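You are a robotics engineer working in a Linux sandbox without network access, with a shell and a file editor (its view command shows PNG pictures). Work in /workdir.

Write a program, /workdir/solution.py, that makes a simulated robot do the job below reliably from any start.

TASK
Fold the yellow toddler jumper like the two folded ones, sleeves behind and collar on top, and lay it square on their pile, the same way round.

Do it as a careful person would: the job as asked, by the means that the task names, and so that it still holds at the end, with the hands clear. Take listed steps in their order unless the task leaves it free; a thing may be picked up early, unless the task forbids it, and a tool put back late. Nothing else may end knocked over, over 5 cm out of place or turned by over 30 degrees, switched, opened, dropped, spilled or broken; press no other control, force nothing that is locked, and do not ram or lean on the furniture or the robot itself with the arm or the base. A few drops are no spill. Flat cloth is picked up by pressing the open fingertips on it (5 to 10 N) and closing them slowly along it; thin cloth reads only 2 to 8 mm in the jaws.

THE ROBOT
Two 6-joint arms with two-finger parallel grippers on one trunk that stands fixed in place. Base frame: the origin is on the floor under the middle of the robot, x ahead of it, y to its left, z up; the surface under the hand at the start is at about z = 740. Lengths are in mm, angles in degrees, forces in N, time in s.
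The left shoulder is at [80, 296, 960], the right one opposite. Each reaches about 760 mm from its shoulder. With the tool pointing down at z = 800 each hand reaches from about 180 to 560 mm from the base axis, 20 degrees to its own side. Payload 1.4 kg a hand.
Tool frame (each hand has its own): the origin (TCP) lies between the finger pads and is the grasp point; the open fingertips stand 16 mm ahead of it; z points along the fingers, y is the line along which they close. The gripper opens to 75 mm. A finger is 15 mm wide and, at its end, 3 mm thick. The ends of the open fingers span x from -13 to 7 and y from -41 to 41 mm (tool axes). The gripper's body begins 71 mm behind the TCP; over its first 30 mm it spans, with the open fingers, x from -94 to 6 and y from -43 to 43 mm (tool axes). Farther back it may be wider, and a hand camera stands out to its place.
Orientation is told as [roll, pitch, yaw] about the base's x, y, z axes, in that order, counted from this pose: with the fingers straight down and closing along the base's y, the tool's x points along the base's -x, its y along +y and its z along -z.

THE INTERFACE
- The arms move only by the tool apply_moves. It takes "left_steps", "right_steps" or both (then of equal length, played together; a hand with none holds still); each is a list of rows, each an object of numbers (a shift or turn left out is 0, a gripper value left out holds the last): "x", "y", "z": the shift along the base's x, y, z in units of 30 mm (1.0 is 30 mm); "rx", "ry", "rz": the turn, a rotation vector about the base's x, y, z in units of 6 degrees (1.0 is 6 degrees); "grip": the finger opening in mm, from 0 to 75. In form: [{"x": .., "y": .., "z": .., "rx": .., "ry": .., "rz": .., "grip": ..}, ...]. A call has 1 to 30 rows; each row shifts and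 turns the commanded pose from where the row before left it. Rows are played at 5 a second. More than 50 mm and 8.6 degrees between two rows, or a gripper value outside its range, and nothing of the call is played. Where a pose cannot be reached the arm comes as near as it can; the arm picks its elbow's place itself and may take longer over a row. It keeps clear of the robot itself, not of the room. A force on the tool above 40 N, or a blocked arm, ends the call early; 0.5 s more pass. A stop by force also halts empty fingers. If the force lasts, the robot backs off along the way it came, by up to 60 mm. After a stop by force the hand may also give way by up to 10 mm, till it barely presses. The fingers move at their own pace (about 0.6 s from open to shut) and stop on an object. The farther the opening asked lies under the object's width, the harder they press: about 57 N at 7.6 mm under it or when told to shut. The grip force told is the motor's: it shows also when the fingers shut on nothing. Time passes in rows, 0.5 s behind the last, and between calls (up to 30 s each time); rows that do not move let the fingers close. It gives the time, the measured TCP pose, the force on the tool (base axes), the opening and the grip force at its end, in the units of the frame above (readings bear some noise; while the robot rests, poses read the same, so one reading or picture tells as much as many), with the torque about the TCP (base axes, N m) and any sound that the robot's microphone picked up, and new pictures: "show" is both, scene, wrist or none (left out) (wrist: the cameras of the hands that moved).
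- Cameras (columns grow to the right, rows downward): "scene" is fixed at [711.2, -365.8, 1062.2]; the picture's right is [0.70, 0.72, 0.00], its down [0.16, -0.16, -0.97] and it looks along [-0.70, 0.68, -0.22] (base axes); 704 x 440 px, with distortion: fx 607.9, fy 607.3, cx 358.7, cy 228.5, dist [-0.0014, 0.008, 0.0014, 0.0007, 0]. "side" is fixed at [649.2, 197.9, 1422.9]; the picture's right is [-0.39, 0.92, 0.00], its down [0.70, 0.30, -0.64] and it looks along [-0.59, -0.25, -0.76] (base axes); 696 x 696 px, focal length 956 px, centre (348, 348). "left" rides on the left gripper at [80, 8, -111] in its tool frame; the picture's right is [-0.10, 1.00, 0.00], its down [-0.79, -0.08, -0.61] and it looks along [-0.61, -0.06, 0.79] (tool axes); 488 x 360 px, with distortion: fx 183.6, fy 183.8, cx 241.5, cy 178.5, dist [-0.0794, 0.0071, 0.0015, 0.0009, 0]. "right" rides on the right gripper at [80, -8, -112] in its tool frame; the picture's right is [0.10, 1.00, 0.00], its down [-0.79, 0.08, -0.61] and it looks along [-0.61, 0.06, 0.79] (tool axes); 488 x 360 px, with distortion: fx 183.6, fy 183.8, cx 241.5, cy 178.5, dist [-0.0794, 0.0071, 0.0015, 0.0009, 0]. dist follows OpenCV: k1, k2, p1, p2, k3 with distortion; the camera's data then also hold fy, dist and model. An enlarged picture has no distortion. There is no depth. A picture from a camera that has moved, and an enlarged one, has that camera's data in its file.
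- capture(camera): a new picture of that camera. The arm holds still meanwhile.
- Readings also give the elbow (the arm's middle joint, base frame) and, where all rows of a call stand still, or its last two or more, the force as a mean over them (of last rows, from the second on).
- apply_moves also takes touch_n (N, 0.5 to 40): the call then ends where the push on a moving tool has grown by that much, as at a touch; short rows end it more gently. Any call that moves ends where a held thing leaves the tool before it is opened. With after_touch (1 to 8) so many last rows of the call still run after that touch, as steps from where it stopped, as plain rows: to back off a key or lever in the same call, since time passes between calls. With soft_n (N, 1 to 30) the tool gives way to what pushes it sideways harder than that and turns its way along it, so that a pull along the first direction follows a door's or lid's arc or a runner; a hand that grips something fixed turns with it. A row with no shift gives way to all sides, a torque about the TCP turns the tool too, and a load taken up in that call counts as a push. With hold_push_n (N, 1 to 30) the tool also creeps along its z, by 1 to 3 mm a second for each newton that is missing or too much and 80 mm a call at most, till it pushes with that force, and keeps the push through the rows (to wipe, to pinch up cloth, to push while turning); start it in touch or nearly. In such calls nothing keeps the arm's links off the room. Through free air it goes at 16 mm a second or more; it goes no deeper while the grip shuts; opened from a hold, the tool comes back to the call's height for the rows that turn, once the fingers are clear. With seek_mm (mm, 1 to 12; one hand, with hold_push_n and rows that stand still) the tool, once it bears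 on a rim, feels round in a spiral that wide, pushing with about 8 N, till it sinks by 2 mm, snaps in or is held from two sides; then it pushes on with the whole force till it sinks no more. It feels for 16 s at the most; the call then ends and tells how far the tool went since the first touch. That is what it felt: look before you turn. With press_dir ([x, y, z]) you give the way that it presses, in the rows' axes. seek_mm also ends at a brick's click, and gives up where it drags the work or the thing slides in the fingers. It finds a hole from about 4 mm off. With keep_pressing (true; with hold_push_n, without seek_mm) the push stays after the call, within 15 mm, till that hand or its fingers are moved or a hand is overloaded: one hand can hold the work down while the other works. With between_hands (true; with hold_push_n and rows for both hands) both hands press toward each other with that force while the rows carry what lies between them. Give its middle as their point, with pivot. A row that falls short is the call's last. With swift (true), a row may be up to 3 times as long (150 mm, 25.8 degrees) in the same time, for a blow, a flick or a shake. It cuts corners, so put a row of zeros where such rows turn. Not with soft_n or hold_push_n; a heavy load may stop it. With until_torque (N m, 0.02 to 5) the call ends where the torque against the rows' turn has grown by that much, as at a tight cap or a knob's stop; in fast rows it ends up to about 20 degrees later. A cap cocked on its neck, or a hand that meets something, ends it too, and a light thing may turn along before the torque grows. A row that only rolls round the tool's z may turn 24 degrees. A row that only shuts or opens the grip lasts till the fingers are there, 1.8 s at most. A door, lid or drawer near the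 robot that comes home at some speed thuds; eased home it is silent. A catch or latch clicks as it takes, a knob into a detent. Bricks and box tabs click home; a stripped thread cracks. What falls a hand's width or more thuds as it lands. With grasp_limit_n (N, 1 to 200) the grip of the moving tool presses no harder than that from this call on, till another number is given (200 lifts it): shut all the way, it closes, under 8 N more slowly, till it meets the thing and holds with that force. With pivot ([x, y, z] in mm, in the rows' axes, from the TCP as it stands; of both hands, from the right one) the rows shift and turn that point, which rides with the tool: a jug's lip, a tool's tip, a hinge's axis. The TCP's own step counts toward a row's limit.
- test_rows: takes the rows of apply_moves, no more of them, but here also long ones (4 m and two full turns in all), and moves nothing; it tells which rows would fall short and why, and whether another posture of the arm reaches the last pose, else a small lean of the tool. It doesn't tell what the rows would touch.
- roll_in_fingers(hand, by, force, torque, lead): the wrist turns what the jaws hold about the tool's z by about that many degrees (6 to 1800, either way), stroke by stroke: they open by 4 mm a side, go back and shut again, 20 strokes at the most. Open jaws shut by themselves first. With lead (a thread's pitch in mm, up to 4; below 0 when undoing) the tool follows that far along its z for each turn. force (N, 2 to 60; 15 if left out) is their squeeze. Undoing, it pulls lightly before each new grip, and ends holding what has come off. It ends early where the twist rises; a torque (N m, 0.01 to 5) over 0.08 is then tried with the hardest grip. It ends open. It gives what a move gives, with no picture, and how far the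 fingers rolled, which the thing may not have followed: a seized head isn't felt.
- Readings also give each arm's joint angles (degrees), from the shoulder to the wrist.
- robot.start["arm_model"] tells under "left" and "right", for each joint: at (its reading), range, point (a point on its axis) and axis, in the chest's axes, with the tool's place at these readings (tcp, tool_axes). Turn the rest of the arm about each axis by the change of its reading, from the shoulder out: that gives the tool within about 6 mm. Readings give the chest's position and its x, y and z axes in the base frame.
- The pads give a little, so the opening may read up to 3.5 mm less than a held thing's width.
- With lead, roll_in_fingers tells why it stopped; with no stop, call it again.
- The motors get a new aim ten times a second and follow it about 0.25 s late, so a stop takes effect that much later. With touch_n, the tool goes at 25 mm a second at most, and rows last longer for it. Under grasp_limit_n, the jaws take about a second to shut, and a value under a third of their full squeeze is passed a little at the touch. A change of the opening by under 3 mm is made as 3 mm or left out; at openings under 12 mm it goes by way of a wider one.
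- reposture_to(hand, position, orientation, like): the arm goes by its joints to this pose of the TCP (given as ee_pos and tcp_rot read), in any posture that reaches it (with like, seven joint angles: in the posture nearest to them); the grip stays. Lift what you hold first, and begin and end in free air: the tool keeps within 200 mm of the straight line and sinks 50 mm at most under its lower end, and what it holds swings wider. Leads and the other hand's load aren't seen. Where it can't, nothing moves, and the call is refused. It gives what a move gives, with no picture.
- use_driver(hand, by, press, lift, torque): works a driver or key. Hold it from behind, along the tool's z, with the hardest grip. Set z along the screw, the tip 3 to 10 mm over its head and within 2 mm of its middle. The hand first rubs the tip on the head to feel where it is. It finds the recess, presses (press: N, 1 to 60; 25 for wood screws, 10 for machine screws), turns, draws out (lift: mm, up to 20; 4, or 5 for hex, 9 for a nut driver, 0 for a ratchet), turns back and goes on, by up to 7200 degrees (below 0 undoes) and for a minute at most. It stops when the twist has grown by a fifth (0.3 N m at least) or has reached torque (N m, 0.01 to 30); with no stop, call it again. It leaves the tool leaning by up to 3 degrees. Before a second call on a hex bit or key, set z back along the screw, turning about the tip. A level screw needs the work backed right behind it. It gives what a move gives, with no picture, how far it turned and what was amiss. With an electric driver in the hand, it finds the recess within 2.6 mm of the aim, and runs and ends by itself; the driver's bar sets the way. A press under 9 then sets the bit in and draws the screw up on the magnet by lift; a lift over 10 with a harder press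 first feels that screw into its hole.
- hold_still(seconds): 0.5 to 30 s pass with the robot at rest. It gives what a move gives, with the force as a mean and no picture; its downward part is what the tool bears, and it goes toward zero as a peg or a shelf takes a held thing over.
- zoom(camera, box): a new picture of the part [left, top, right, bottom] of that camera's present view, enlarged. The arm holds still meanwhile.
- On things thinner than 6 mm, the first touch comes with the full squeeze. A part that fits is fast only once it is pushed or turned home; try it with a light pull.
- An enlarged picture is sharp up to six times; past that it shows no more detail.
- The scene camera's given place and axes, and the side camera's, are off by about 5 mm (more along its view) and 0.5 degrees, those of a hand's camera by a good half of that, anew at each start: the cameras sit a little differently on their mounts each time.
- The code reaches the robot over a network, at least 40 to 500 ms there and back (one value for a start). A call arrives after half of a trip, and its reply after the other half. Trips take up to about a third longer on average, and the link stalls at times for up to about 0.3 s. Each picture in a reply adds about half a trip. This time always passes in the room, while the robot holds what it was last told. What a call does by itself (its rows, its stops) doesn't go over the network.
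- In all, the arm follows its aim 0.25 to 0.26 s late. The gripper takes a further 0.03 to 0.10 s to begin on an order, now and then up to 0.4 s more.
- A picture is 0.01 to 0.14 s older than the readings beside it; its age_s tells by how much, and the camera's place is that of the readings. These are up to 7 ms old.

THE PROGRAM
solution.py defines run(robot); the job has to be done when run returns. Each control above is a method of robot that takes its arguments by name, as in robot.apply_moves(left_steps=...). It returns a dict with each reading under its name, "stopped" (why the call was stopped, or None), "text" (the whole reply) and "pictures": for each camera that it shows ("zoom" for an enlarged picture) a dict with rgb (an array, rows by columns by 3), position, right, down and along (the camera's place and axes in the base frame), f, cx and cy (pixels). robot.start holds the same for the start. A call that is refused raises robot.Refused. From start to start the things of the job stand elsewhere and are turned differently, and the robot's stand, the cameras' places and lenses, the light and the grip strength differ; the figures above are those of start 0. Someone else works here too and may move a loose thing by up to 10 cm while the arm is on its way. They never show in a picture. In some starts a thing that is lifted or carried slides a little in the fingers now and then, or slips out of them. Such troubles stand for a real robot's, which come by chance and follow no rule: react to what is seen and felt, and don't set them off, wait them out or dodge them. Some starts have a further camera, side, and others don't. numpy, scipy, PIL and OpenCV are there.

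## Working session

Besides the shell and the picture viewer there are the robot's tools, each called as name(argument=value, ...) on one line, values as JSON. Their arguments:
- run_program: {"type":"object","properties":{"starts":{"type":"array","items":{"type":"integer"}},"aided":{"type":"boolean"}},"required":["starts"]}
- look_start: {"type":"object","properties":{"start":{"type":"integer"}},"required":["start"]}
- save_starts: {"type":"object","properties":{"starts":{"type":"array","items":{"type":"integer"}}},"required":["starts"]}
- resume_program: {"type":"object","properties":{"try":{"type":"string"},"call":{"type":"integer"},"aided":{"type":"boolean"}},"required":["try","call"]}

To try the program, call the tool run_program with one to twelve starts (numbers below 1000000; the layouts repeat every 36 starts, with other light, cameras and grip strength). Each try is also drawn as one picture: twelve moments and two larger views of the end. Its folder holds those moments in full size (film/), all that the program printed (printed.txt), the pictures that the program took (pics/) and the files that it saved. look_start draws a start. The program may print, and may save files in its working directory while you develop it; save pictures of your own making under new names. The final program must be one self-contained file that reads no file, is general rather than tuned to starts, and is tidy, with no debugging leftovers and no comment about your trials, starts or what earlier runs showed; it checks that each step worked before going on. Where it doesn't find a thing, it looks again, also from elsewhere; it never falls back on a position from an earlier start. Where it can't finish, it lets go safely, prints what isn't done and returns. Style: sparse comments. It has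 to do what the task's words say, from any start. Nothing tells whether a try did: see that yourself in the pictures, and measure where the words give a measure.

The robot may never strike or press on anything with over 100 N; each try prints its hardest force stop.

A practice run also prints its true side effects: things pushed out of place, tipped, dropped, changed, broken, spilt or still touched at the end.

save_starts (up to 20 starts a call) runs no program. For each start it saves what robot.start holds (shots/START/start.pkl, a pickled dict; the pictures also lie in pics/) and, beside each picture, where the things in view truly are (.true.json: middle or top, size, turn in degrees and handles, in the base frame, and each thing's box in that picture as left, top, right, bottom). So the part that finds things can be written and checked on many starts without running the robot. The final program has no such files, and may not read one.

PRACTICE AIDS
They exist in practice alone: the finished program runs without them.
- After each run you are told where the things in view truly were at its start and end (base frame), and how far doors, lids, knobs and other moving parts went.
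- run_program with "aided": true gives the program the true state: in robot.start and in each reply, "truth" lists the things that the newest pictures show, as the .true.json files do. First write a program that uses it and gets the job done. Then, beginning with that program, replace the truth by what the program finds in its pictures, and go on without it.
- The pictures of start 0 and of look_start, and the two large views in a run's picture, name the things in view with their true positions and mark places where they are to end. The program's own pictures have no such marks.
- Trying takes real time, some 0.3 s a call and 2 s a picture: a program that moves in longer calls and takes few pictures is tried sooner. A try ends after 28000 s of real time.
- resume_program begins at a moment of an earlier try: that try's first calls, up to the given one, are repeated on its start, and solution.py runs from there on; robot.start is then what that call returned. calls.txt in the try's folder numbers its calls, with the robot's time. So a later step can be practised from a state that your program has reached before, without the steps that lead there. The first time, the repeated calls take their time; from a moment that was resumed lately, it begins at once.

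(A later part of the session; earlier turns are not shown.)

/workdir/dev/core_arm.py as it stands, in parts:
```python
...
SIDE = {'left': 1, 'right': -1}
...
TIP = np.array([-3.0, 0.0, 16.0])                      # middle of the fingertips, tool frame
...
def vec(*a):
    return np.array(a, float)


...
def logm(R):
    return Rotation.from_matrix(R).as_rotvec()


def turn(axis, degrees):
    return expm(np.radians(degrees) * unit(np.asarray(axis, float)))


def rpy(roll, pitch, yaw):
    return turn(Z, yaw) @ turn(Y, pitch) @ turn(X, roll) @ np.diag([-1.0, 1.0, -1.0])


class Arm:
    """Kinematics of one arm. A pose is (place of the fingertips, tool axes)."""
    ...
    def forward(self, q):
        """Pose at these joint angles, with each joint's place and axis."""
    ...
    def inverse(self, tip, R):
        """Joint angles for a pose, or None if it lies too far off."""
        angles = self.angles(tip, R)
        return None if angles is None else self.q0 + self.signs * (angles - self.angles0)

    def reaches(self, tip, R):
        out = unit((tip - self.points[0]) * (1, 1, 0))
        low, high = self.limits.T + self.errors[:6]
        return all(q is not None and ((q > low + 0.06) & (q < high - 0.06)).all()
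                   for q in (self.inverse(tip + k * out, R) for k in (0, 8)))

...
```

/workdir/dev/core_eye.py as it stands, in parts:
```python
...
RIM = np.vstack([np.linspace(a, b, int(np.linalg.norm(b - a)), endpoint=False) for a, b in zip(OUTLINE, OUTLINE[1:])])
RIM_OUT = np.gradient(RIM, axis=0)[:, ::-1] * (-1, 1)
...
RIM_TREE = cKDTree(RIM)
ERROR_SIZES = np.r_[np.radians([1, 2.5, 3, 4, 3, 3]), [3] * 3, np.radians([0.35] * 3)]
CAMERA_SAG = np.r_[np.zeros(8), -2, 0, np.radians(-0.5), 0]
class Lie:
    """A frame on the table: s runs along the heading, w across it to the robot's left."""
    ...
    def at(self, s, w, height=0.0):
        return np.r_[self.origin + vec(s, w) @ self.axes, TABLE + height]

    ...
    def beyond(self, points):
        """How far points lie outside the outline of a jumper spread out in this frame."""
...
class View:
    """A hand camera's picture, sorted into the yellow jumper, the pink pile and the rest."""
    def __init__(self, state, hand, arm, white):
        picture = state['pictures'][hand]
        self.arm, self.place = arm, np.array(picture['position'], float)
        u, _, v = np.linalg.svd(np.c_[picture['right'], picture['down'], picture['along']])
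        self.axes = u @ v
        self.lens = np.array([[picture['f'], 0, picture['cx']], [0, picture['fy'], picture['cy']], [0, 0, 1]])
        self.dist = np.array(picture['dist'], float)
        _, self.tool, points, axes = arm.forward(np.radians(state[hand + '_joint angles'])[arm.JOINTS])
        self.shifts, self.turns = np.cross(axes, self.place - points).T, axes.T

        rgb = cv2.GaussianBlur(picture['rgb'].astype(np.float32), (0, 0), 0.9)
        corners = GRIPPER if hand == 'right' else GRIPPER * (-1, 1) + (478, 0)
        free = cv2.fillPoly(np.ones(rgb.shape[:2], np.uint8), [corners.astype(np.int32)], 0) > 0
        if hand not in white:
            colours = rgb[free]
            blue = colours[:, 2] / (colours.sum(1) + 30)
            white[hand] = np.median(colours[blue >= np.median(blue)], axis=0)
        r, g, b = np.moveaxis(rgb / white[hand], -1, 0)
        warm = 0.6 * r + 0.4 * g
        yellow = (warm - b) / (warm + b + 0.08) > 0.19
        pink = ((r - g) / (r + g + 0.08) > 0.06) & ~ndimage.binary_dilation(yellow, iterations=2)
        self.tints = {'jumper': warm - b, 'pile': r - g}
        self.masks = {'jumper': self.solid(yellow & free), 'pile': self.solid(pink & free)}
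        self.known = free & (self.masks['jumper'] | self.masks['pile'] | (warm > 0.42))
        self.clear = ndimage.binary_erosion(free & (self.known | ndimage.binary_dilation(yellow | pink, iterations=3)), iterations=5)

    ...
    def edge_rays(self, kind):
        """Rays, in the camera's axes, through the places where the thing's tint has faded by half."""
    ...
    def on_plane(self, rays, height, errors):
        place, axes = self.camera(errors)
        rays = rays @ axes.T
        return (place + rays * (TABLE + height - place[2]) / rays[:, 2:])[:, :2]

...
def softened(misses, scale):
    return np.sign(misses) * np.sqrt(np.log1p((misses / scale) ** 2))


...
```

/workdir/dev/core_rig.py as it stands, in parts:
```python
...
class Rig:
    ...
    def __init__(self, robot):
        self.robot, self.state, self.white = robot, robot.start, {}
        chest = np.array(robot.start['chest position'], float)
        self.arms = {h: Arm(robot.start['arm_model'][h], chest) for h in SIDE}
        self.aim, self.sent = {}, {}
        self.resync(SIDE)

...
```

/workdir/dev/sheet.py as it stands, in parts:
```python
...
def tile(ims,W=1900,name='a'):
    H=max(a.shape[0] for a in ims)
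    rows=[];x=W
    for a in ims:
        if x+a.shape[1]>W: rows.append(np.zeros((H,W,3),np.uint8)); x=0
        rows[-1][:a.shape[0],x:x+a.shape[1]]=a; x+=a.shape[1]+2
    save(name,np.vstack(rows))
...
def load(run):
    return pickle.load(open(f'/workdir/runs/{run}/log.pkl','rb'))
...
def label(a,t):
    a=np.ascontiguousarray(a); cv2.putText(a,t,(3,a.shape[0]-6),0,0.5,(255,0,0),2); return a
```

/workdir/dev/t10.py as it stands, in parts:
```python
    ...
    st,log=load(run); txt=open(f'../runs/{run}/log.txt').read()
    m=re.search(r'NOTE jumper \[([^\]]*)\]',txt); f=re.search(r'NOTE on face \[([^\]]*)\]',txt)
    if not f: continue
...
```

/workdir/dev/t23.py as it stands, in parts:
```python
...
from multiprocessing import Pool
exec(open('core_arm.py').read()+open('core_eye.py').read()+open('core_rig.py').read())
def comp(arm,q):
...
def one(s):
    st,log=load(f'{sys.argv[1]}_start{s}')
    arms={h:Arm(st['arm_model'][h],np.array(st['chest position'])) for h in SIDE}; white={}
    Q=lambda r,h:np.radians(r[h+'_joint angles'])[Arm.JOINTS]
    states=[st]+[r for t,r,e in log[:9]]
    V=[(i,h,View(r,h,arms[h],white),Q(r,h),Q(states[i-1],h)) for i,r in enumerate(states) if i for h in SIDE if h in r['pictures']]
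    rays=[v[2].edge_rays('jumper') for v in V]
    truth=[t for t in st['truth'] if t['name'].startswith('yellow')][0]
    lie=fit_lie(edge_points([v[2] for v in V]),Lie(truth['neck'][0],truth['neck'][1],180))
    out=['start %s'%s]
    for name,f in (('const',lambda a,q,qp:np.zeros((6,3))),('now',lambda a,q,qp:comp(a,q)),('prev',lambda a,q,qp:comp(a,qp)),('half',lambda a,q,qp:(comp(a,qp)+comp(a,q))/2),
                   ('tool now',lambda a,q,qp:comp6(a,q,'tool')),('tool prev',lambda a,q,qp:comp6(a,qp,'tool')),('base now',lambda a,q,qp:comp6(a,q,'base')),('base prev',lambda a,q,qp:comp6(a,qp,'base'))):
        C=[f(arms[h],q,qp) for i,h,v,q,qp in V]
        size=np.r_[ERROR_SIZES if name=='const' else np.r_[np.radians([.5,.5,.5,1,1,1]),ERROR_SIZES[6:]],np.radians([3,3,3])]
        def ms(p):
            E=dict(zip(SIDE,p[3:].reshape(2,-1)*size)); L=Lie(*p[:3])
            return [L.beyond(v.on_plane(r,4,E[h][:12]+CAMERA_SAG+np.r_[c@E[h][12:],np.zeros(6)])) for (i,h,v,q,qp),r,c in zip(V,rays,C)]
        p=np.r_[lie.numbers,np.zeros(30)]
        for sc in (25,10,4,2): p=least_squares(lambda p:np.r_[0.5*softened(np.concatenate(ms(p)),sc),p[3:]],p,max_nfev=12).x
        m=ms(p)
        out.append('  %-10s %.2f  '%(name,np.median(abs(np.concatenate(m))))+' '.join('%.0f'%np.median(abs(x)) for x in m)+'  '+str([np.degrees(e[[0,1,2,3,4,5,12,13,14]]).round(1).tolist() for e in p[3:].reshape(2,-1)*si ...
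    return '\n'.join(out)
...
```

run_program(starts=[12,14,23,17], aided=true)

```text
start 12: the program ran to its end; ended at 80 s after 49 calls; force stops 0; side effects: none; picture: runs/026_start12/film.png
truly, at the start (base frame, mm): yellow toddler jumper middle [463.0, 50.0, 742.0], its own corners (two of the hem, then the upper outer ends) [[362.0, 403.0, 746.0], [362.0, -303.0, 746.0], [605.0, -115.0, 741.0], [605.0, 214.0, 741.0]], the middle of its top edge [646.0, 50.0, 742.0], 100% lying open
truly, at the end (base frame, mm): yellow toddler jumper middle [462.0, 49.0, 742.0], its own corners (two of the hem, then the upper outer ends) [[363.0, 403.0, 746.0], [362.0, -303.0, 746.0], [601.0, -116.0, 741.0], [603.0, 211.0, 741.0]], the middle of its top edge [643.0, 47.0, 742.0], 100% lying open

start 14: the program ran to its end; ended at 94 s after 49 calls; force stops 0; side effects: none; picture: runs/026_start14/film.png
truly, at the start (base frame, mm): yellow toddler jumper middle [363.0, -50.0, 742.0], its own corners (two of the hem, then the upper outer ends) [[262.0, 303.0, 746.0], [262.0, -403.0, 746.0], [505.0, -214.0, 741.0], [505.0, 114.0, 741.0]], the middle of its top edge [546.0, -50.0, 742.0], 100% lying open; folded toddler jumper middle [302.0, -554.0, 778.0], turned -89.0 degrees; folded toddler jumper middle [296.0, -547.0, 753.0], turned -91.0 degrees
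truly, at the end (base frame, mm): yellow toddler jumper middle [362.0, -51.0, 742.0], its own corners (two of the hem, then the upper outer ends) [[263.0, 303.0, 746.0], [262.0, -403.0, 746.0], [504.0, -214.0, 741.0], [502.0, 112.0, 741.0]], the middle of its top edge [545.0, -51.0, 742.0], 100% lying open

start 23: the program ran to its end; ended at 81 s after 49 calls; force stops 0; side effects: none; picture: runs/026_start23/film.png
truly, at the start (base frame, mm): yellow toddler jumper middle [363.0, -50.0, 742.0], its own corners (two of the hem, then the upper outer ends) [[262.0, 303.0, 746.0], [262.0, -403.0, 746.0], [505.0, -214.0, 741.0], [505.0, 114.0, 741.0]], the middle of its top edge [546.0, -50.0, 742.0], 100% lying open; folded toddler jumper middle [302.0, -554.0, 778.0], turned -89.0 degrees; folded toddler jumper middle [296.0, -547.0, 753.0], turned -91.0 degrees
truly, at the end (base frame, mm): yellow toddler jumper middle [364.0, -52.0, 742.0], its own corners (two of the hem, then the upper outer ends) [[264.0, 300.0, 746.0], [262.0, -403.0, 746.0], [504.0, -215.0, 741.0], [503.0, 110.0, 741.0]], the middle of its top edge [546.0, -53.0, 742.0], 100% lying open

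start 17: the program ran to its end; ended at 81 s after 49 calls; force stops 0; side effects: none; picture: runs/026_start17/film.png
truly, at the start (base frame, mm): yellow toddler jumper middle [413.0, 0.0, 742.0], its own corners (two of the hem, then the upper outer ends) [[312.0, 353.0, 746.0], [312.0, -353.0, 746.0], [555.0, -165.0, 741.0], [555.0, 164.0, 741.0]], the middle of its top edge [596.0, 0.0, 742.0], 100% lying open; folded toddler jumper middle [352.0, -504.0, 778.0], turned -89.0 degrees; folded toddler jumper middle [346.0, -497.0, 753.0], turned -91.0 degrees
truly, at the end (base frame, mm): yellow toddler jumper middle [412.0, -1.0, 742.0], its own corners (two of the hem, then the upper outer ends) [[313.0, 353.0, 746.0], [312.0, -353.0, 746.0], [553.0, -164.0, 741.0], [553.0, 161.0, 741.0]], the middle of its top edge [593.0, -1.0, 742.0], 100% lying open
```

```bash
cd /workdir/dev && for s in 12 14 23 17; do grep "NOTE probe\|NOTE jumper\|blocked" ../runs/026_start$s/log.txt | cut -c1-190; done; cat > t24.py <<'E'
import sys
from sheet import load
exec(open('core_arm.py').read()+open('core_eye.py').read()+open('core_rig.py').read())
for s in sys.argv[1].split(','):
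    st,log=load(f'026_start{s}')
    arms={h:Arm(st['arm_model'][h],np.array(st['chest position'])) for h in SIDE}; white={}
    k=[i for i,(t,r,e) in enumerate(log) if t.endswith('find_jumper/look')][-1]
    for h in SIDE: arms[h].errors=log[k+1][2][h]
    import re
    line=[l for l in open(f'/workdir/runs/026_start{s}/log.txt') if l.startswith('NOTE jumper')][0]
    lie=Lie(*[float(x) for x in line.split('[')[1].split(']')[0].split()])
    last=st; out={h:[] for h in SIDE}
    for i,(t,r,e) in enumerate(log[:k+1],1):
        if 'left_joint angles' in r: last=r
        for h in SIDE:
            if h in r.get('pictures',{}):
                v=View(dict(last,pictures=r['pictures']),h,arms[h],white); rays=v.edge_rays('jumper')
                ds=np.radians(np.arange(-12,12.1,0.25)); ms=[np.median(abs(lie.beyond(v.on_plane(rays,4,v.arm.errors+np.eye(12)[2]*d)))) for d in ds]
                out[h].append('%d:%.1f'%(i,np.degrees(ds[np.argmin(ms)])))
    for h in SIDE: print(s,h[0],' '.join(out[h]))
E
python3 t24.py 12,14,23; grep "^#" ../runs/026_start12/log.txt | head -32 | cut -c1-60 | paste - - 
```

```text
#11 _do/look apply_moves t=12.8 real 22 stopped in row 4 (right hand): the arm was blocked; the commanded pose is now the measured one
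#25 _do/find_jumper/look apply_moves t=33.0 real 52 stopped in row 4 (right hand): the arm was blocked; the commanded pose is now the measured one
NOTE jumper [648.8  69.7 181.7] miss 1.3 16 [array([-0.8,  0.3, -0.5,  2.6,  2.4, -0.9]), array([ 2.3, -2.4,  4.1, -7.9, -1.1,  0.9])]
NOTE probe 24 true skew 24.2 tip z 2.6 heel z 19.3 [-0.6, -0.2, 6.8] [-0.03, -0.05, 0.0]
NOTE probe 28 true skew 28.2 tip z 3.1 heel z 11.9 [-0.5, -0.6, 5.5] [-0.01, 0.0, 0.03]
NOTE probe 32 true skew 32.3 tip z 3.4 heel z 3.9 [-0.8, -1.8, 5.9] [-0.01, -0.01, 0.0]
NOTE probe 36 true skew 36.0 tip z 4.2 heel z -2.6 [0.2, -0.2, 5.1] [0.0, -0.01, 0.01]
NOTE probe 40 true skew 38.8 tip z 5.5 heel z -7.1 [-1.6, 0.0, 4.0] [-0.13, -0.06, -0.01]
NOTE probe 44 true skew 42.3 tip z 10.8 heel z -8.6 [0.4, 0.9, 3.8] [-0.4, -0.14, -0.03]
NOTE jumper [549.1 -67.3 177.6] miss 1.0 18 [array([ 1.8, -0.1, -0.2, -2.6, -0.7,  1. ]), array([-2.2,  1.9, -2.2,  4.7, -1.3, -0.2])]
NOTE probe 24 true skew 22.8 tip z -0.3 heel z 19.2 [0.9, -1.9, 5.4] [-0.04, 0.0, -0.02]
NOTE probe 28 true skew 26.9 tip z -0.1 heel z 11.2 [-0.7, -0.2, 4.8] [0.0, 0.04, 0.0]
NOTE probe 32 true skew 30.8 tip z 0.2 heel z 3.9 [0.5, 0.8, 3.7] [0.01, 0.05, 0.01]
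NOTE probe 36 true skew 34.0 tip z 0.6 heel z -2.3 [0.3, -0.1, 3.6] [0.02, 0.0, 0.0]
NOTE probe 40 true skew 36.8 tip z 1.4 heel z -7.1 [-0.7, -0.6, 2.2] [0.0, 0.0, 0.02]
NOTE probe 44 true skew 39.7 tip z 4.9 heel z -9.4 [-0.1, 1.7, 0.0] [-0.04, -0.04, 0.0]
NOTE jumper [545.7 -65.2 177.8] miss 0.9 18 [array([ 2.2,  0.1, -0.7, -1.4, -0.1, -2.4]), array([-2.1,  1.2, -0.7,  3.2, -2.6, -4.2])]
NOTE probe 24 true skew 22.8 tip z -0.5 heel z 19.1 [-0.7, 0.6, 5.4] [-0.04, 0.05, 0.03]
NOTE probe 28 true skew 26.8 tip z -0.1 heel z 11.6 [-1.6, -0.2, 5.0] [-0.01, 0.05, -0.04]
NOTE probe 32 true skew 30.8 tip z 0.0 heel z 3.6 [0.3, 1.0, 4.1] [0.02, 0.06, 0.02]
NOTE probe 36 true skew 34.1 tip z 0.6 heel z -2.4 [0.2, 0.0, 3.2] [-0.03, -0.02, 0.0]
NOTE probe 40 true skew 36.7 tip z 1.4 heel z -6.9 [-0.3, 1.0, 2.9] [-0.02, 0.01, -0.01]
NOTE probe 44 true skew 39.5 tip z 3.7 heel z -10.1 [1.0, 0.8, 3.0] [-0.24, -0.08, 0.0]
NOTE jumper [599.4  -1.  179.9] miss 0.8 18 [array([ 0.3,  0.5, -0.8,  0.9,  0.4,  1.8]), array([-0.3,  0.2, -0.3,  0.4, -1.4, -3.3])]
NOTE probe 24 true skew 23.0 tip z 2.8 heel z 22.0 [-1.0, -1.5, 4.5] [-0.02, 0.03, 0.01]
NOTE probe 28 true skew 27.4 tip z 3.4 heel z 13.9 [-1.4, -0.2, 5.2] [-0.06, 0.08, -0.02]
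NOTE probe 32 true skew 31.3 tip z 3.6 heel z 6.2 [0.8, -0.5, 6.1] [-0.02, 0.05, -0.01]
NOTE probe 36 true skew 34.6 tip z 4.0 heel z -0.0 [0.0, -0.3, 3.1] [-0.04, 0.03, 0.02]
NOTE probe 40 true skew 37.5 tip z 5.2 heel z -4.7 [-0.2, -0.2, 2.0] [-0.03, -0.01, -0.04]
NOTE probe 44 true skew 40.7 tip z 9.6 heel z -6.6 [-1.4, 0.1, 1.5] [-0.15, -0.06, 0.01]
12 l 1:0.0 2:-0.2 3:0.2 4:0.2 7:0.2 9:0.2 10:0.2 11:0.2 12:0.2 15:0.2 17:0.2 18:0.2 19:1.8 20:0.2 21:0.0 22:0.0 23:-0.2 24:0.0 25:0.2 26:0.0 27:0.0 28:-0.2 29:-0.2 30:0.0
12 r 1:0.0 2:-0.8 3:-4.2 5:-0.2 8:1.8 9:1.8 10:2.2 11:8.5 13:6.5 16:-0.8 17:-0.8 18:-0.8 19:-4.5 20:-0.8 21:0.0 22:0.0 23:-2.8 24:-6.8 25:9.2 26:0.0 27:-0.8 28:0.0 29:-0.2 30:0.0
14 l 1:0.0 2:-0.2 3:-0.5 4:0.2 7:0.2 9:0.2 10:0.2 11:4.5 12:1.0 15:0.0 17:0.0 18:0.0 19:-4.2 20:0.0 21:0.0 22:0.0 23:-0.2 24:0.0 25:5.5 26:0.2 27:0.0 28:0.0 29:0.5 30:0.0
14 r 1:0.0 2:0.0 3:0.8 5:0.2 8:0.2 9:0.2 10:0.2 11:-4.5 13:0.2 16:0.2 17:0.2 18:0.2 19:4.0 20:0.5 21:0.0 22:0.0 23:0.0 24:0.0 25:-4.2 26:0.0 27:0.2 28:-0.2 29:0.5 30:0.0
23 l 1:0.0 2:0.0 3:0.0 4:0.0 7:0.0 9:0.0 10:0.0 11:0.0 12:-0.2 15:0.0 17:0.0 18:-0.2 19:-2.0 20:-0.2 21:0.0 22:0.0 23:0.0 24:0.0 25:1.5 26:0.0 27:-0.2 28:0.0 29:0.0 30:0.0
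23 r 1:0.0 2:-0.2 3:0.8 5:0.5 8:0.5 9:0.5 10:0.5 11:-2.5 13:-2.2 16:-0.2 17:-0.2 18:-0.2 19:3.2 20:-0.2 21:0.0 22:0.0 23:0.0 24:1.5 25:-4.2 26:0.0 27:0.0 28:0.0 29:0.5 30:0.0
#1 _do/look apply_moves t=1.2 real 3 	#2 _do/look apply_moves t=2.9 real 5 
#3 _do/look apply_moves t=4.6 real 8 	#4 _do capture t=None real 9 
#5 _do capture t=None real 10 	#6 _do hold_still t=8.0 real 13 
#7 _do capture t=None real 14 	#8 _do capture t=None real 14 
#9 _do apply_moves t=9.4 real 16 	#10 _do apply_moves t=10.7 real 18 
#11 _do/look apply_moves t=12.8 real 22 stopped in row 4 (ri	#12 _do capture t=None real 23 
#13 _do capture t=None real 24 	#14 _do hold_still t=16.2 real 26 
#15 _do capture t=None real 28 	#16 _do capture t=None real 28 
#17 _do apply_moves t=17.5 real 30 	#18 _do apply_moves t=18.8 real 32 
#19 _do/look apply_moves t=20.6 real 35 	#20 _do apply_moves t=24.3 real 38 
#21 _do/look apply_moves t=26.0 real 41 	#22 _do/find_jumper/survey/look apply_moves t=27.0 real 44 
#23 _do/find_jumper/survey/look apply_moves t=28.7 real 46 	#24 _do/find_jumper/survey/look apply_moves t=30.5 real 48 
#25 _do/find_jumper/look apply_moves t=33.0 real 52 stopped 	#26 _do/find_jumper/look apply_moves t=35.2 real 54 
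#27 _do/find_jumper/look apply_moves t=38.5 real 59 	#28 _do/find_jumper/look apply_moves t=41.2 real 63 
#29 _do/find_jumper/look apply_moves t=43.3 real 66 	#30 _do/find_jumper/look apply_moves t=46.7 real 71 
#31 _do apply_moves t=51.9 real 77 	#32 _do apply_moves t=55.2 real 80 
```

```bash
cd /workdir/dev
cat > t25.py <<'E'
from sheet import load
exec(open('core_arm.py').read()+open('core_eye.py').read()+open('core_rig.py').read())
st,log=load('026_start17'); arm=Arm(st['arm_model']['right'],np.array(st['chest position']))
print(np.degrees(arm.limits).round())
def pose(f,s,z,tilt,skew,w=52): return f.at(s,w,z),turn(Z,f.yaw)@turn(Y,-tilt)@turn(X,skew)@rpy(0,0,-90)
def mint(f,s,z,skew):
    for t in range(-20,80):
        if arm.reaches(*pose(f,s,z,t,skew)): return t
for skew in (31,38):
    print('skew',skew)
    for yaw,y in ((6,-20),(12,-10),(12,10),(17,20)):
        f=Lie(435,y,yaw); print(' packet',yaw,y,[mint(f,s,z,skew) for s,z in ((35,10),(35,60),(75,120),(85,235))])
    for x,y in ((302,-454),(302,-604),(352,-504),(402,-454),(402,-604)):
        g=Lie(x,y,0); print(' pile',x,y,[mint(g,s,z,skew) for s,z in ((120,228),(114,196),(68,178),(20,148),(-28,108),(-76,65),(-76,140))],
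          np.degrees(arm.inverse(*pose(g,120,228,45,skew))).round(),np.degrees(arm.inverse(*pose(g,-76,65,35,skew))).round())
E
python3 t25.py; grep -B3 -A3 "meet the robot" ../runs/025_start20/log.txt | cut -c1-330; cat clear.py | head -40
```

```text
[[-148.  173.]
 [ -88.  118.]
 [   2.  175.]
 [ -88.   88.]
 [   2.  178.]
 [-118.  118.]]
skew 31
 packet 6 -20 [-20, -20, -7, 7]
 packet 12 -10 [-17, -16, -2, 11]
 packet 12 10 [-14, -14, 0, 13]
 packet 17 20 [-10, -9, 4, 17]
 pile 302 -454 [13, 7, 0, -11, -20, -20, -20] [-41.  17. 104.  47.  38.  41.] [-69.  27. 134.  43.  50.   2.]
 pile 302 -604 [47, 40, 34, 24, 8, -10, 20] [-55.  50.  52.  85.  38.  18.] [-77.  50.  89.  69.  53.  -7.]
 pile 352 -504 [25, 19, 12, 2, -11, -20, -9] [-42.  33.  82.  55.  38.  40.] [-64.  35. 118.  47.  48.   9.]
 pile 402 -454 [22, 17, 9, -1, -13, -20, -13] [-32.  32.  84.  43.  41.  55.] [-51.  30. 126.  31.  45.  26.]
#101 lay_on_pile capture t=None real 1272 
#102 lay_on_pile apply_moves t=188.6 real 1291 
    r 4 tip [ 222.5 -409.1  807.3] [34.9, 25.3, -75.6] err [ 26.8   0.1 -11. ] F [2.1, -2.1, 0.5] w 17.2 0.0
    | right hand out of reach, approached as far as the arm can: row 1 (row 1: the arm would meet the robot's body; short by 7.0 mm and 0.0 degrees)
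NOTE STOP out of reach
#103 set_down apply_moves t=189.6 real 1303 
    l 2 tip [329.9 284.1 909.1] [-2.0, -1.0, -9.0] err [-1.2 -1.8 -0.1] F [0.1, 0.5, -0.6] w 35.6 0.0
import pickle,itertools
exec(open('core_arm.py').read()+open('core_eye.py').read()+open('core_rig.py').read())
st=pickle.load(open('../shots/8/start.pkl','rb')); A={h:Arm(st['arm_model'][h],vec(0,0,960)) for h in SIDE}
own=[(0,0,0,12),(-15,0,-35,25)]+[(x,y,-86,17) for x in (-78,-45,-10) for y in (-28,0,28)]+[(0,0,-125,35),(0,0,-165,38),(80,0,-111,24),(40,0,-125,12)]
names=['tip','fing']+['body']*9+['neck','wrist','cam','bar']+['upper']*7+['fore']*7+['l3']*7
def shape(h,tip,R):
    p=tip-R@TIP; out=[np.r_[p+R@np.array(o[:3]),o[3]] for o in own]
    q=A[h].inverse(tip,R); pts=A[h].forward(q)[2]; w=tip+R@A[h].wrist
    for a,b in ((pts[1],pts[2]),(pts[2],pts[3]),(pts[3],w)): out+=[np.r_[a+(b-a)*t,38] for t in np.linspace(0,1,7)]
    return np.array(out)
print(A['left'].links,A['left'].wrist)
for xn,pn,yn,yf,roll in itertools.product((365,390),(-30,-45),(0,20),(0,25),(0,15)):
    res=[]
    for wn,zn,wf,zf,k in ((175,1,125,1,0),(92,70,92,35,.5),(25,16,65,16,1),(-15,32,25,32,1)):
        tn,tf=vec(xn,wn,740+zn),vec(578,wf,740+zf)
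        Rn=A['right'].leaned(tn,turn(X,k*roll)@rpy(0,pn,yn),-Y); Rf=A['left'].leaned(tf,rpy(0,0,0)@np.eye(3) if 0 else turn(Z,-yf)@rpy(0,0,0),-turn(Z,-yf)@Y)
        a,b=shape('right',tn,Rn),shape('left',tf,Rf); d=np.linalg.norm(a[:,None,:3]-b[None,:,:3],axis=2)-a[:,None,3]-b[None,:,3]; i,j=np.unravel_index(d.argmin(),d.shape)
        res.append('%4.0f %s/%s n%2.0f f%2.0f c%3.0f'%(d.min(),names[i],names[j],np.degrees(np.arccos(-Rn[2,2])),np.degrees(np.arccos(-Rf[2,2])),a[13,2]-740))
    print(xn,pn,yn,yf,roll,*res,sep=' |')AttributeError: 'NoneType' object has no attribute 'degrees'

The above exception was the direct cause of the following exception:

Traceback (most recent call last):
  File "/workdir/dev/t25.py", line 15, in <module>
    np.degrees(arm.inverse(*pose(g,120,228,45,skew))).round(),np.degrees(arm.inverse(*pose(g,-76,65,35,skew))).round())
    ~~~~~~~~~~^^^^^^^^^^^^^^^^^^^^^^^^^^^^^^^^^^^^^^^
TypeError: loop of ufunc does not support argument 0 of type NoneType which has no callable degrees method
```

```bash
cd /workdir/dev && sed -e 's/if i for h in SIDE/if i not in (0,3,4) for h in SIDE/' -e "s/for name,f in ((.*$/for name,f in (('const',lambda a,q,qp:np.zeros((6,3))),('now',lambda a,q,qp:comp(a,q)),/" -e "s/('tool now',lambda a,q,qp:comp6(a,q,'tool')).*/('tool now',lambda a,q,qp:comp6(a,q,'tool')),('base now',lambda a,q,qp:comp6(a,q,'base'))):/" -e "s/'%.0f'%np.median/'%.1f'%np.median/" -e 's/Pool(4)/Pool(2)/' t23.py > t26.py; OMP_NUM_THREADS=1 python3 t26.py 025 12,14,18,23
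```

```text
start 12
  const      0.97  1.2 2.4 0.6 1.8 0.4 0.8 0.8 3.2 0.3 1.0 0.9 4.7 1.2 0.8  [2.2, -1.9, 4.1, -8.7, -1.9, 0.9, 0.0, 0.0, 0.0]
  now        1.04  1.2 1.9 0.7 2.7 0.8 1.4 0.8 1.7 0.4 0.5 0.7 5.6 1.3 0.5  [1.9, -0.9, 1.0, -5.7, -3.3, -0.1, 0.3, 2.4, 1.8]
  tool now   1.18  1.2 2.1 0.7 3.0 0.4 1.2 0.7 2.6 0.4 0.6 0.9 8.9 1.5 5.3  [1.9, -1.4, 0.4, -3.9, -1.7, -0.1, -0.0, -2.1, 0.6]
  base now   0.84  0.7 2.2 0.5 3.3 0.4 0.8 0.5 5.8 0.6 1.2 0.7 5.2 0.9 1.1  [2.1, -0.9, 1.0, -5.0, -3.0, 2.4, -1.0, -3.2, 1.8]
start 14
  const      0.77  0.9 0.7 0.7 0.4 1.0 1.6 1.1 0.7 0.5 0.5 0.9 0.8 2.3 0.8  [-2.6, 1.4, -1.5, 4.5, -1.0, 0.1, 0.0, 0.0, 0.0]
  now        0.75  1.1 0.5 1.2 0.5 0.9 1.1 1.7 0.5 0.6 0.3 0.9 0.9 0.7 1.1  [-1.5, 0.7, -0.5, 4.4, -0.7, -0.8, -1.7, -0.4, 0.9]
  tool now   0.87  1.0 0.6 0.6 0.8 1.2 2.1 1.6 0.5 0.4 0.4 1.1 0.8 1.4 3.8  [-1.6, 0.6, -0.6, 3.5, -0.5, 0.1, -0.1, -0.0, 0.5]
  base now   0.83  1.1 0.6 0.7 1.0 1.0 0.6 1.4 0.9 0.5 0.7 1.0 0.5 1.0 1.8  [-1.7, 1.0, -1.1, 4.3, -1.2, 0.3, -0.4, -1.4, -0.3]
start 18
  const      0.79  0.6 1.2 0.5 0.5 0.7 1.1 0.6 1.3 0.7 0.5 1.3 1.4 2.5 0.7  [-2.5, 0.6, -0.3, 1.8, -1.4, -3.0, 0.0, 0.0, 0.0]
  now        0.71  0.6 0.9 0.7 0.4 1.0 0.8 0.7 2.2 0.6 0.4 3.4 0.5 0.7 0.8  [-1.5, -0.0, 0.4, 2.4, -1.2, -0.8, -2.3, -0.4, -1.8]
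  tool now   0.87  0.6 1.3 0.5 0.5 1.1 1.4 0.9 1.1 0.7 0.4 1.5 1.2 0.5 2.4  [-1.7, 0.4, -0.0, 1.2, -1.3, -0.4, 0.1, 0.2, -2.5]
  base now   0.76  0.8 0.5 0.8 0.6 1.5 0.9 1.3 1.0 0.5 0.9 1.0 0.8 0.5 0.6  [-1.7, 0.5, -0.5, 2.1, -2.0, -2.0, -0.4, -1.6, 0.7]
start 23
  const      0.68  0.5 0.8 0.5 0.7 0.9 1.0 1.4 0.6 0.4 0.5 0.6 1.6 1.6 0.9  [-2.6, 0.9, -0.4, 3.2, -2.6, -4.8, 0.0, 0.0, 0.0]
  now        0.81  0.7 0.7 0.6 0.8 1.3 1.6 1.3 0.6 0.4 0.4 4.1 0.8 0.4 2.5  [-1.5, 0.4, 0.3, 2.9, -2.5, -1.3, -1.1, 0.2, -2.5]
  tool now   0.69  0.6 0.5 0.4 0.8 1.2 1.9 1.6 0.3 0.4 0.5 0.9 1.1 0.7 3.8  [-1.3, 0.4, 0.2, 2.2, -2.0, -0.7, 0.4, 0.4, -3.3]
  base now   0.67  0.6 0.4 0.9 0.9 1.8 0.9 1.4 0.5 0.4 0.4 0.6 1.1 0.6 2.6  [-1.8, 0.7, -0.3, 2.9, -3.1, -3.2, -0.9, -1.1, 0.9]
```

```bash
cd /workdir/dev && cat > t25.py <<'E'
from sheet import load
exec(open('core_arm.py').read()+open('core_eye.py').read()+open('core_rig.py').read())
st,log=load('026_start17'); arm=Arm(st['arm_model']['right'],np.array(st['chest position']))
def pose(f,s,z,tilt,skew,w=52): return f.at(s,w,z),turn(Z,f.yaw)@turn(Y,-tilt)@turn(X,skew)@rpy(0,0,-90)
def mint(f,s,z,skew):
    for t in range(-20,80):
        if arm.reaches(*pose(f,s,z,t,skew)): return t
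def q(*a):
    v=arm.inverse(*pose(*a)); return None if v is None else np.degrees(v).round().astype(int).tolist()
for skew in (38,):
    print('skew',skew)
    for yaw,y in ((6,-20),(12,-10),(12,10),(17,20)):
        f=Lie(435,y,yaw); print(' packet',yaw,y,[mint(f,s,z,skew) for s,z in ((35,10),(35,60),(75,120),(85,235))],q(f,35,10,8,skew),q(f,85,235,30,skew))
    for x,y in ((302,-454),(302,-604),(352,-504),(352,-554),(402,-454),(402,-554),(402,-604)):
        g=Lie(x,y,0); print(' pile',x,y,[mint(g,s,z,skew) for s,z in ((120,228),(114,196),(68,178),(20,148),(-28,108),(-76,65),(-76,140))],q(g,114,196,45,skew),q(g,114,196,55,skew),q(g,-76,65,35,skew))
E
python3 t25.py; python3 - <<'E'
import json,glob
S={}
for f in glob.glob('/workdir/shots/*/pics/000_scene.true.json')+glob.glob('/workdir/shots/*/pics/*.true.json'):
    n=int(f.split('/')[3]); d=json.load(open(f)); d=d if isinstance(d,list) else d.get('things',d)
    for t in d:
        if isinstance(t,dict) and t['name'].startswith('folded') and t['centre'][2]>770: S.setdefault(n,{})['pile']=t['centre'][:2]
        if isinstance(t,dict) and t['name'].startswith('yellow'): S.setdefault(n,{})['neck']=t['neck'][:2]
import collections
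c=collections.defaultdict(list)
for n in sorted(S): c[(tuple(S[n].get('neck',())),tuple(S[n].get('pile',())))].append(n)
for k,v in sorted(c.items()): print(k,v)
E
```

```text
skew 38
 packet 6 -20 [-20, -20, -11, 3] [25, 55, 92, 11, 57, 113] [25, 31, 84, 25, 63, 108]
 packet 12 -10 [-20, -19, -5, 8] [26, 58, 86, 18, 55, 107] [26, 35, 78, 29, 60, 104]
 packet 12 10 [-18, -18, -3, 10] [28, 59, 83, 18, 56, 110] [28, 37, 75, 29, 61, 106]
 packet 17 20 [-12, -12, 2, 15] [29, 62, 76, 24, 55, 105] [29, 41, 68, 34, 59, 102]
 pile 302 -454 [19, 12, 5, -6, -20, -20, -18] [-42, 26, 102, 52, 34, 32] [-44, 25, 108, 42, 27, 29] [-68, 34, 127, 51, 50, -3]
 pile 302 -604 [None, None, None, None, None, 8, None] [-56, 62, 41, 97, 36, 8] [-57, 59, 49, 91, 29, 1] [-76, 58, 80, 80, 54, -11]
 pile 352 -504 [33, 27, 20, 10, -5, -20, -1] [-43, 41, 77, 62, 34, 31] [-44, 39, 85, 51, 27, 29] [-63, 42, 109, 57, 47, 3]
 pile 352 -554 [47, 41, 35, 24, 10, -7, 17] [-47, 53, 56, 78, 34, 23] [-48, 50, 66, 68, 27, 19] [-67, 50, 94, 67, 49, -1]
 pile 402 -454 [28, 23, 14, 4, -8, -20, -8] [-34, 40, 81, 47, 35, 47] [-35, 36, 91, 31, 29, 48] [-51, 37, 118, 42, 42, 19]
 pile 402 -554 [52, 47, 38, 28, 15, 1, 19] [-43, 65, 34, 82, 34, 30] [-44, 57, 52, 66, 27, 29] [-60, 53, 88, 65, 46, 7]
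 pile 402 -604 [73, 69, 62, 54, 39, 21, None] None None [-63, 62, 69, 77, 47, 3]
((542.0, 100.0), (302.0, -454.0)) [0]
((546.0, -100.0), (302.0, -604.0)) [9, 18, 25]
((546.0, -50.0), ()) [30]
((546.0, -50.0), (302.0, -554.0)) [14, 23, 34, 35]
((546.0, 50.0), (302.0, -454.0)) [11, 20, 27, 31]
((563.0, 58.0), (302.0, -504.0)) [5]
((596.0, -50.0), ()) [33]
((596.0, -50.0), (352.0, -554.0)) [13, 22, 29]
((596.0, 0.0), (352.0, -504.0)) [8, 17, 24, 44, 80, 116, 152, 188, 224, 260, 296, 332, 368, 404]
((596.0, 50.0), ()) [7]
((596.0, 50.0), (352.0, -454.0)) [16]
((613.0, 75.0), ()) [2]
((624.0, -4.0), ()) [4]
((625.0, 1.0), (352.0, -554.0)) [1]
((646.0, -100.0), (402.0, -604.0)) [6, 15]
((646.0, -50.0), (402.0, -554.0)) [10, 19, 26]
((646.0, 50.0), ()) [12]
((646.0, 50.0), (402.0, -454.0)) [21, 28, 32]
((649.0, -48.0), (352.0, -604.0)) [3]
```

```bash
cd /workdir/dev && cat > t27.py <<'E'
import sys,pickle
from sheet import load
exec(open('core_arm.py').read()+open('core_eye.py').read()+open('core_rig.py').read())
for s in sys.argv[2].split(','):
    st,log=load(f'{sys.argv[1]}_start{s}')
    truth=[t for t in st['truth'] if t['name'].startswith('yellow')][0]
    print(s,st['chest position'],st['chest axes'][0],truth['neck'],st['left_ee_pos'],st['right_ee_pos'])
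    arms={h:Arm(st['arm_model'][h],np.array(st['chest position'])) for h in SIDE}
    o=[]
    for t,r,e in log[:9]:
        for h in SIDE:
            tip,R=arms[h].forward(np.radians(r[h+'_joint angles'])[Arm.JOINTS])[:2]; Rr=rpy(*r[h+'_tcp_rot'])
            o.append(np.r_[np.array(r[h+'_ee_pos'])+Rr@TIP-tip,np.degrees(logm(Rr@R.T))])
    print('   model-reading',np.abs(o).max(0).round(1), 'chest during',[r.get('chest position') for t,r,e in log[:9:4]],log[8][1].get('chest axes')[0])
E
python3 t27.py 025 12,14,15,17,18,20,23
```

```text
12 [0.1, -0.0, 959.9] [1.0, -0.0004, 0.0] [646.0, 50.0, 742.0] [298.9, 149.2, 1001.3] [263.9, -58.5, 994.1]
   model-reading [0.5 0.5 0.7 0.1 0.1 0.1] chest during [[0.1, -0.0, 959.9], [0.1, -0.0, 959.9], [0.1, -0.0, 959.9]] [1.0, 0.0, 0.0]
14 [-0.1, -0.1, 960.0] [1.0, -0.0004, 0.0] [546.0, -50.0, 742.0] [264.8, 57.4, 975.1] [319.9, -232.6, 1021.1]
   model-reading [0.5 0.5 0.6 0.1 0.1 0.1] chest during [[-0.1, -0.1, 960.0], [-0.1, -0.1, 960.0], [-0.1, -0.1, 960.0]] [1.0, 0.0, 0.0]
15 [-0.2, -0.1, 959.8] [1.0, -0.0004, 0.0] [646.0, -100.0, 742.0] [320.9, 89.3, 952.4] [296.5, -259.2, 952.1]
   model-reading [0.8 0.6 0.6 0.1 0.1 0.1] chest during [[-0.2, -0.1, 959.8], [-0.2, -0.1, 959.8], [-0.2, -0.1, 959.8]] [1.0, 0.0, 0.0]
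17 [0.1, -0.0, 960.0] [1.0, -0.0004, 0.0] [596.0, 0.0, 742.0] [258.9, 84.2, 989.4] [308.1, -129.8, 952.4]
   model-reading [0.5 0.6 0.5 0.1 0.1 0.1] chest during [[0.1, -0.0, 960.0], [0.1, -0.0, 960.0], [0.1, -0.0, 960.0]] [1.0, 0.0, 0.0]
18 [-0.0, 0.1, 960.1] [1.0, -0.0004, 0.0] [546.0, -100.0, 742.0] [269.5, 34.2, 953.1] [332.1, -214.1, 982.5]
   model-reading [0.3 0.6 0.5 0.1 0.1 0.1] chest during [[-0.0, 0.1, 960.1], [-0.0, 0.1, 960.1], [-0.0, 0.1, 960.1]] [1.0, 0.0, 0.0]
20 [0.1, 0.1, 960.0] [1.0, -0.0004, 0.0] [546.0, 50.0, 742.0] [351.8, 244.7, 972.0] [319.8, -99.5, 951.4]
   model-reading [0.6 0.6 0.6 0.1 0.1 0.1] chest during [[0.1, 0.1, 960.0], [0.1, 0.1, 960.0], [0.1, 0.1, 960.0]] [1.0, 0.0, 0.0]
23 [0.0, -0.1, 959.9] [1.0, -0.0004, 0.0] [546.0, -50.0, 742.0] [324.5, 83.4, 951.6] [375.5, -260.6, 951.1]
   model-reading [0.5 0.6 0.5 0.1 0.1 0.1] chest during [[0.0, -0.1, 959.9], [0.0, -0.1, 959.9], [0.0, -0.1, 959.9]] [1.0, 0.0, 0.0]
```

```bash
cd /workdir/dev && cat > t28.py <<'E'
import sys,pickle
from sheet import load,tile,label
exec(open('core_arm.py').read()+open('core_eye.py').read()+open('core_rig.py').read())
ims=[]
for s in sys.argv[2].split(','):
    st,log=load(f'{sys.argv[1]}_start{s}')
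    arms={h:Arm(st['arm_model'][h],np.array(st['chest position'])) for h in SIDE}; white={}
    V=[(i,h,View(r,h,arms[h],white)) for i,(t,r,e) in enumerate(log[:9],1) for h in SIDE if h in r['pictures'] and i not in (3,4)]
    rays=[v.edge_rays('jumper') for i,h,v in V]
    truth=[t for t in st['truth'] if t['name'].startswith('yellow')][0]
    for fixed in (1,0):
        L0=vec(truth['neck'][0]+3,truth['neck'][1],180)
        def pts(p):
            E=dict(zip(SIDE,p[3:].reshape(2,-1)*ERROR_SIZES+CAMERA_SAG))
            return [v.on_plane(r,4,E[h]) for (i,h,v),r in zip(V,rays)]
        def cost(p,sc):
            E=p[3:].reshape(2,-1)*ERROR_SIZES
            tips=[a.forward(a.q0+e[:6])[0]-a.tip0 for a,e in zip(arms.values(),E)]
            return np.r_[0.5*softened(Lie(*p[:3]).beyond(np.vstack(pts(p))),sc),p[3:],np.ravel(tips)/4,(p[:3]-L0)*(1,10,100)*fixed]
        p=np.r_[L0,np.zeros(24)]
        for sc in (25,10,4,2): p=least_squares(cost,p,args=(sc,),max_nfev=15).x
        L=Lie(*p[:3]); P=pts(p); E=p[3:].reshape(2,-1)*ERROR_SIZES
        print(s,fixed,p[:3].round(1),'cost %.0f'%(cost(p,2)**2).sum(),'miss %.2f'%np.median(abs(L.beyond(np.vstack(P)))),[np.r_[np.degrees(e[:6]),e[6:9],np.degrees(e[9:])].round(1).tolist() for e in E])
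        a=np.full((480,980,3),255,np.uint8); px=lambda sw:(int(490+1.15*sw[1]),int(25+1.15*sw[0]))
        for g in (1,-1):
            for q in RIM: cv2.circle(a,px(q*(1,g)),0,(0,0,0),-1)
        for (i,h,v),Q in zip(V,P):
            own=L.own(Q); b=L.beyond(Q); k=RIM_TREE.query(abs(own)*(1,1)*np.c_[np.sign(own[:,0]),np.ones(len(own))])[1]
            for o,bb,kk in zip(own,b,k):
                n=RIM_OUT[kk]*(1,np.sign(o[1])); cv2.circle(a,px(o+3*np.clip(bb,-8,8)*n),1,(255,0,0) if h=='left' else (0,90,255),-1)
        ims.append(label(a,f'{s} fixed={fixed}'))
tile(ims,1990)
E
OMP_NUM_THREADS=1 python3 t28.py 025 14,18,15
```

```text
14 1 [547.7 -50.  180. ] cost 327 miss 1.50 [[0.8, -1.8, 2.3, -3.0, -1.1, 1.8, 1.4, 1.8, 3.3, 0.3, -0.4, -0.1], [-0.5, 1.9, -2.4, 4.1, -0.9, 0.1, 2.3, 1.5, -0.8, 0.3, -0.1, -0.1]]
14 0 [548.9 -68.8 177.5] cost 204 miss 0.86 [[1.9, -0.6, -0.0, -2.5, -0.7, 0.9, -0.5, 0.4, 3.3, 0.2, 0.1, -0.1], [-2.2, 1.6, -1.7, 4.4, -1.1, 0.3, 4.7, 0.2, 0.5, -0.1, -0.6, -0.1]]
18 1 [ 549.1 -100.   180. ] cost 320 miss 1.30 [[1.6, -1.2, 1.9, -3.8, 1.2, 1.4, 2.0, 1.0, 0.4, 0.0, -0.2, -0.1], [-0.7, 0.8, -0.8, 1.5, -1.5, -3.1, 0.7, 0.7, -0.5, 0.2, 0.2, -0.1]]
18 0 [ 549.9 -114.1  178.3] cost 259 miss 0.83 [[2.4, -0.2, -0.0, -3.4, 1.3, 0.9, 1.8, 0.9, 0.6, -0.2, -0.0, -0.1], [-2.1, 0.7, -0.5, 1.7, -1.5, -2.9, 2.3, -0.1, 0.9, 0.0, -0.1, -0.1]]
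15 1 [ 651.4 -100.   180. ] cost 339 miss 1.30 [[0.5, 0.6, -1.2, 1.5, 1.7, 1.1, 0.8, -0.2, 2.5, -0.0, 0.0, 0.0], [0.8, -0.2, -0.7, -1.2, 0.3, -2.3, 3.8, -0.6, 7.0, -0.1, -0.4, -0.0]]
15 0 [656.6 -85.8 181.8] cost 196 miss 0.63 [[-0.7, -0.0, -0.3, 1.3, 1.4, 1.5, 1.4, -1.5, 2.1, -0.2, -0.0, 0.1], [1.7, 0.3, -1.0, -2.0, 0.7, -2.4, 0.1, 2.4, 3.0, 0.2, 0.2, -0.1]]
```

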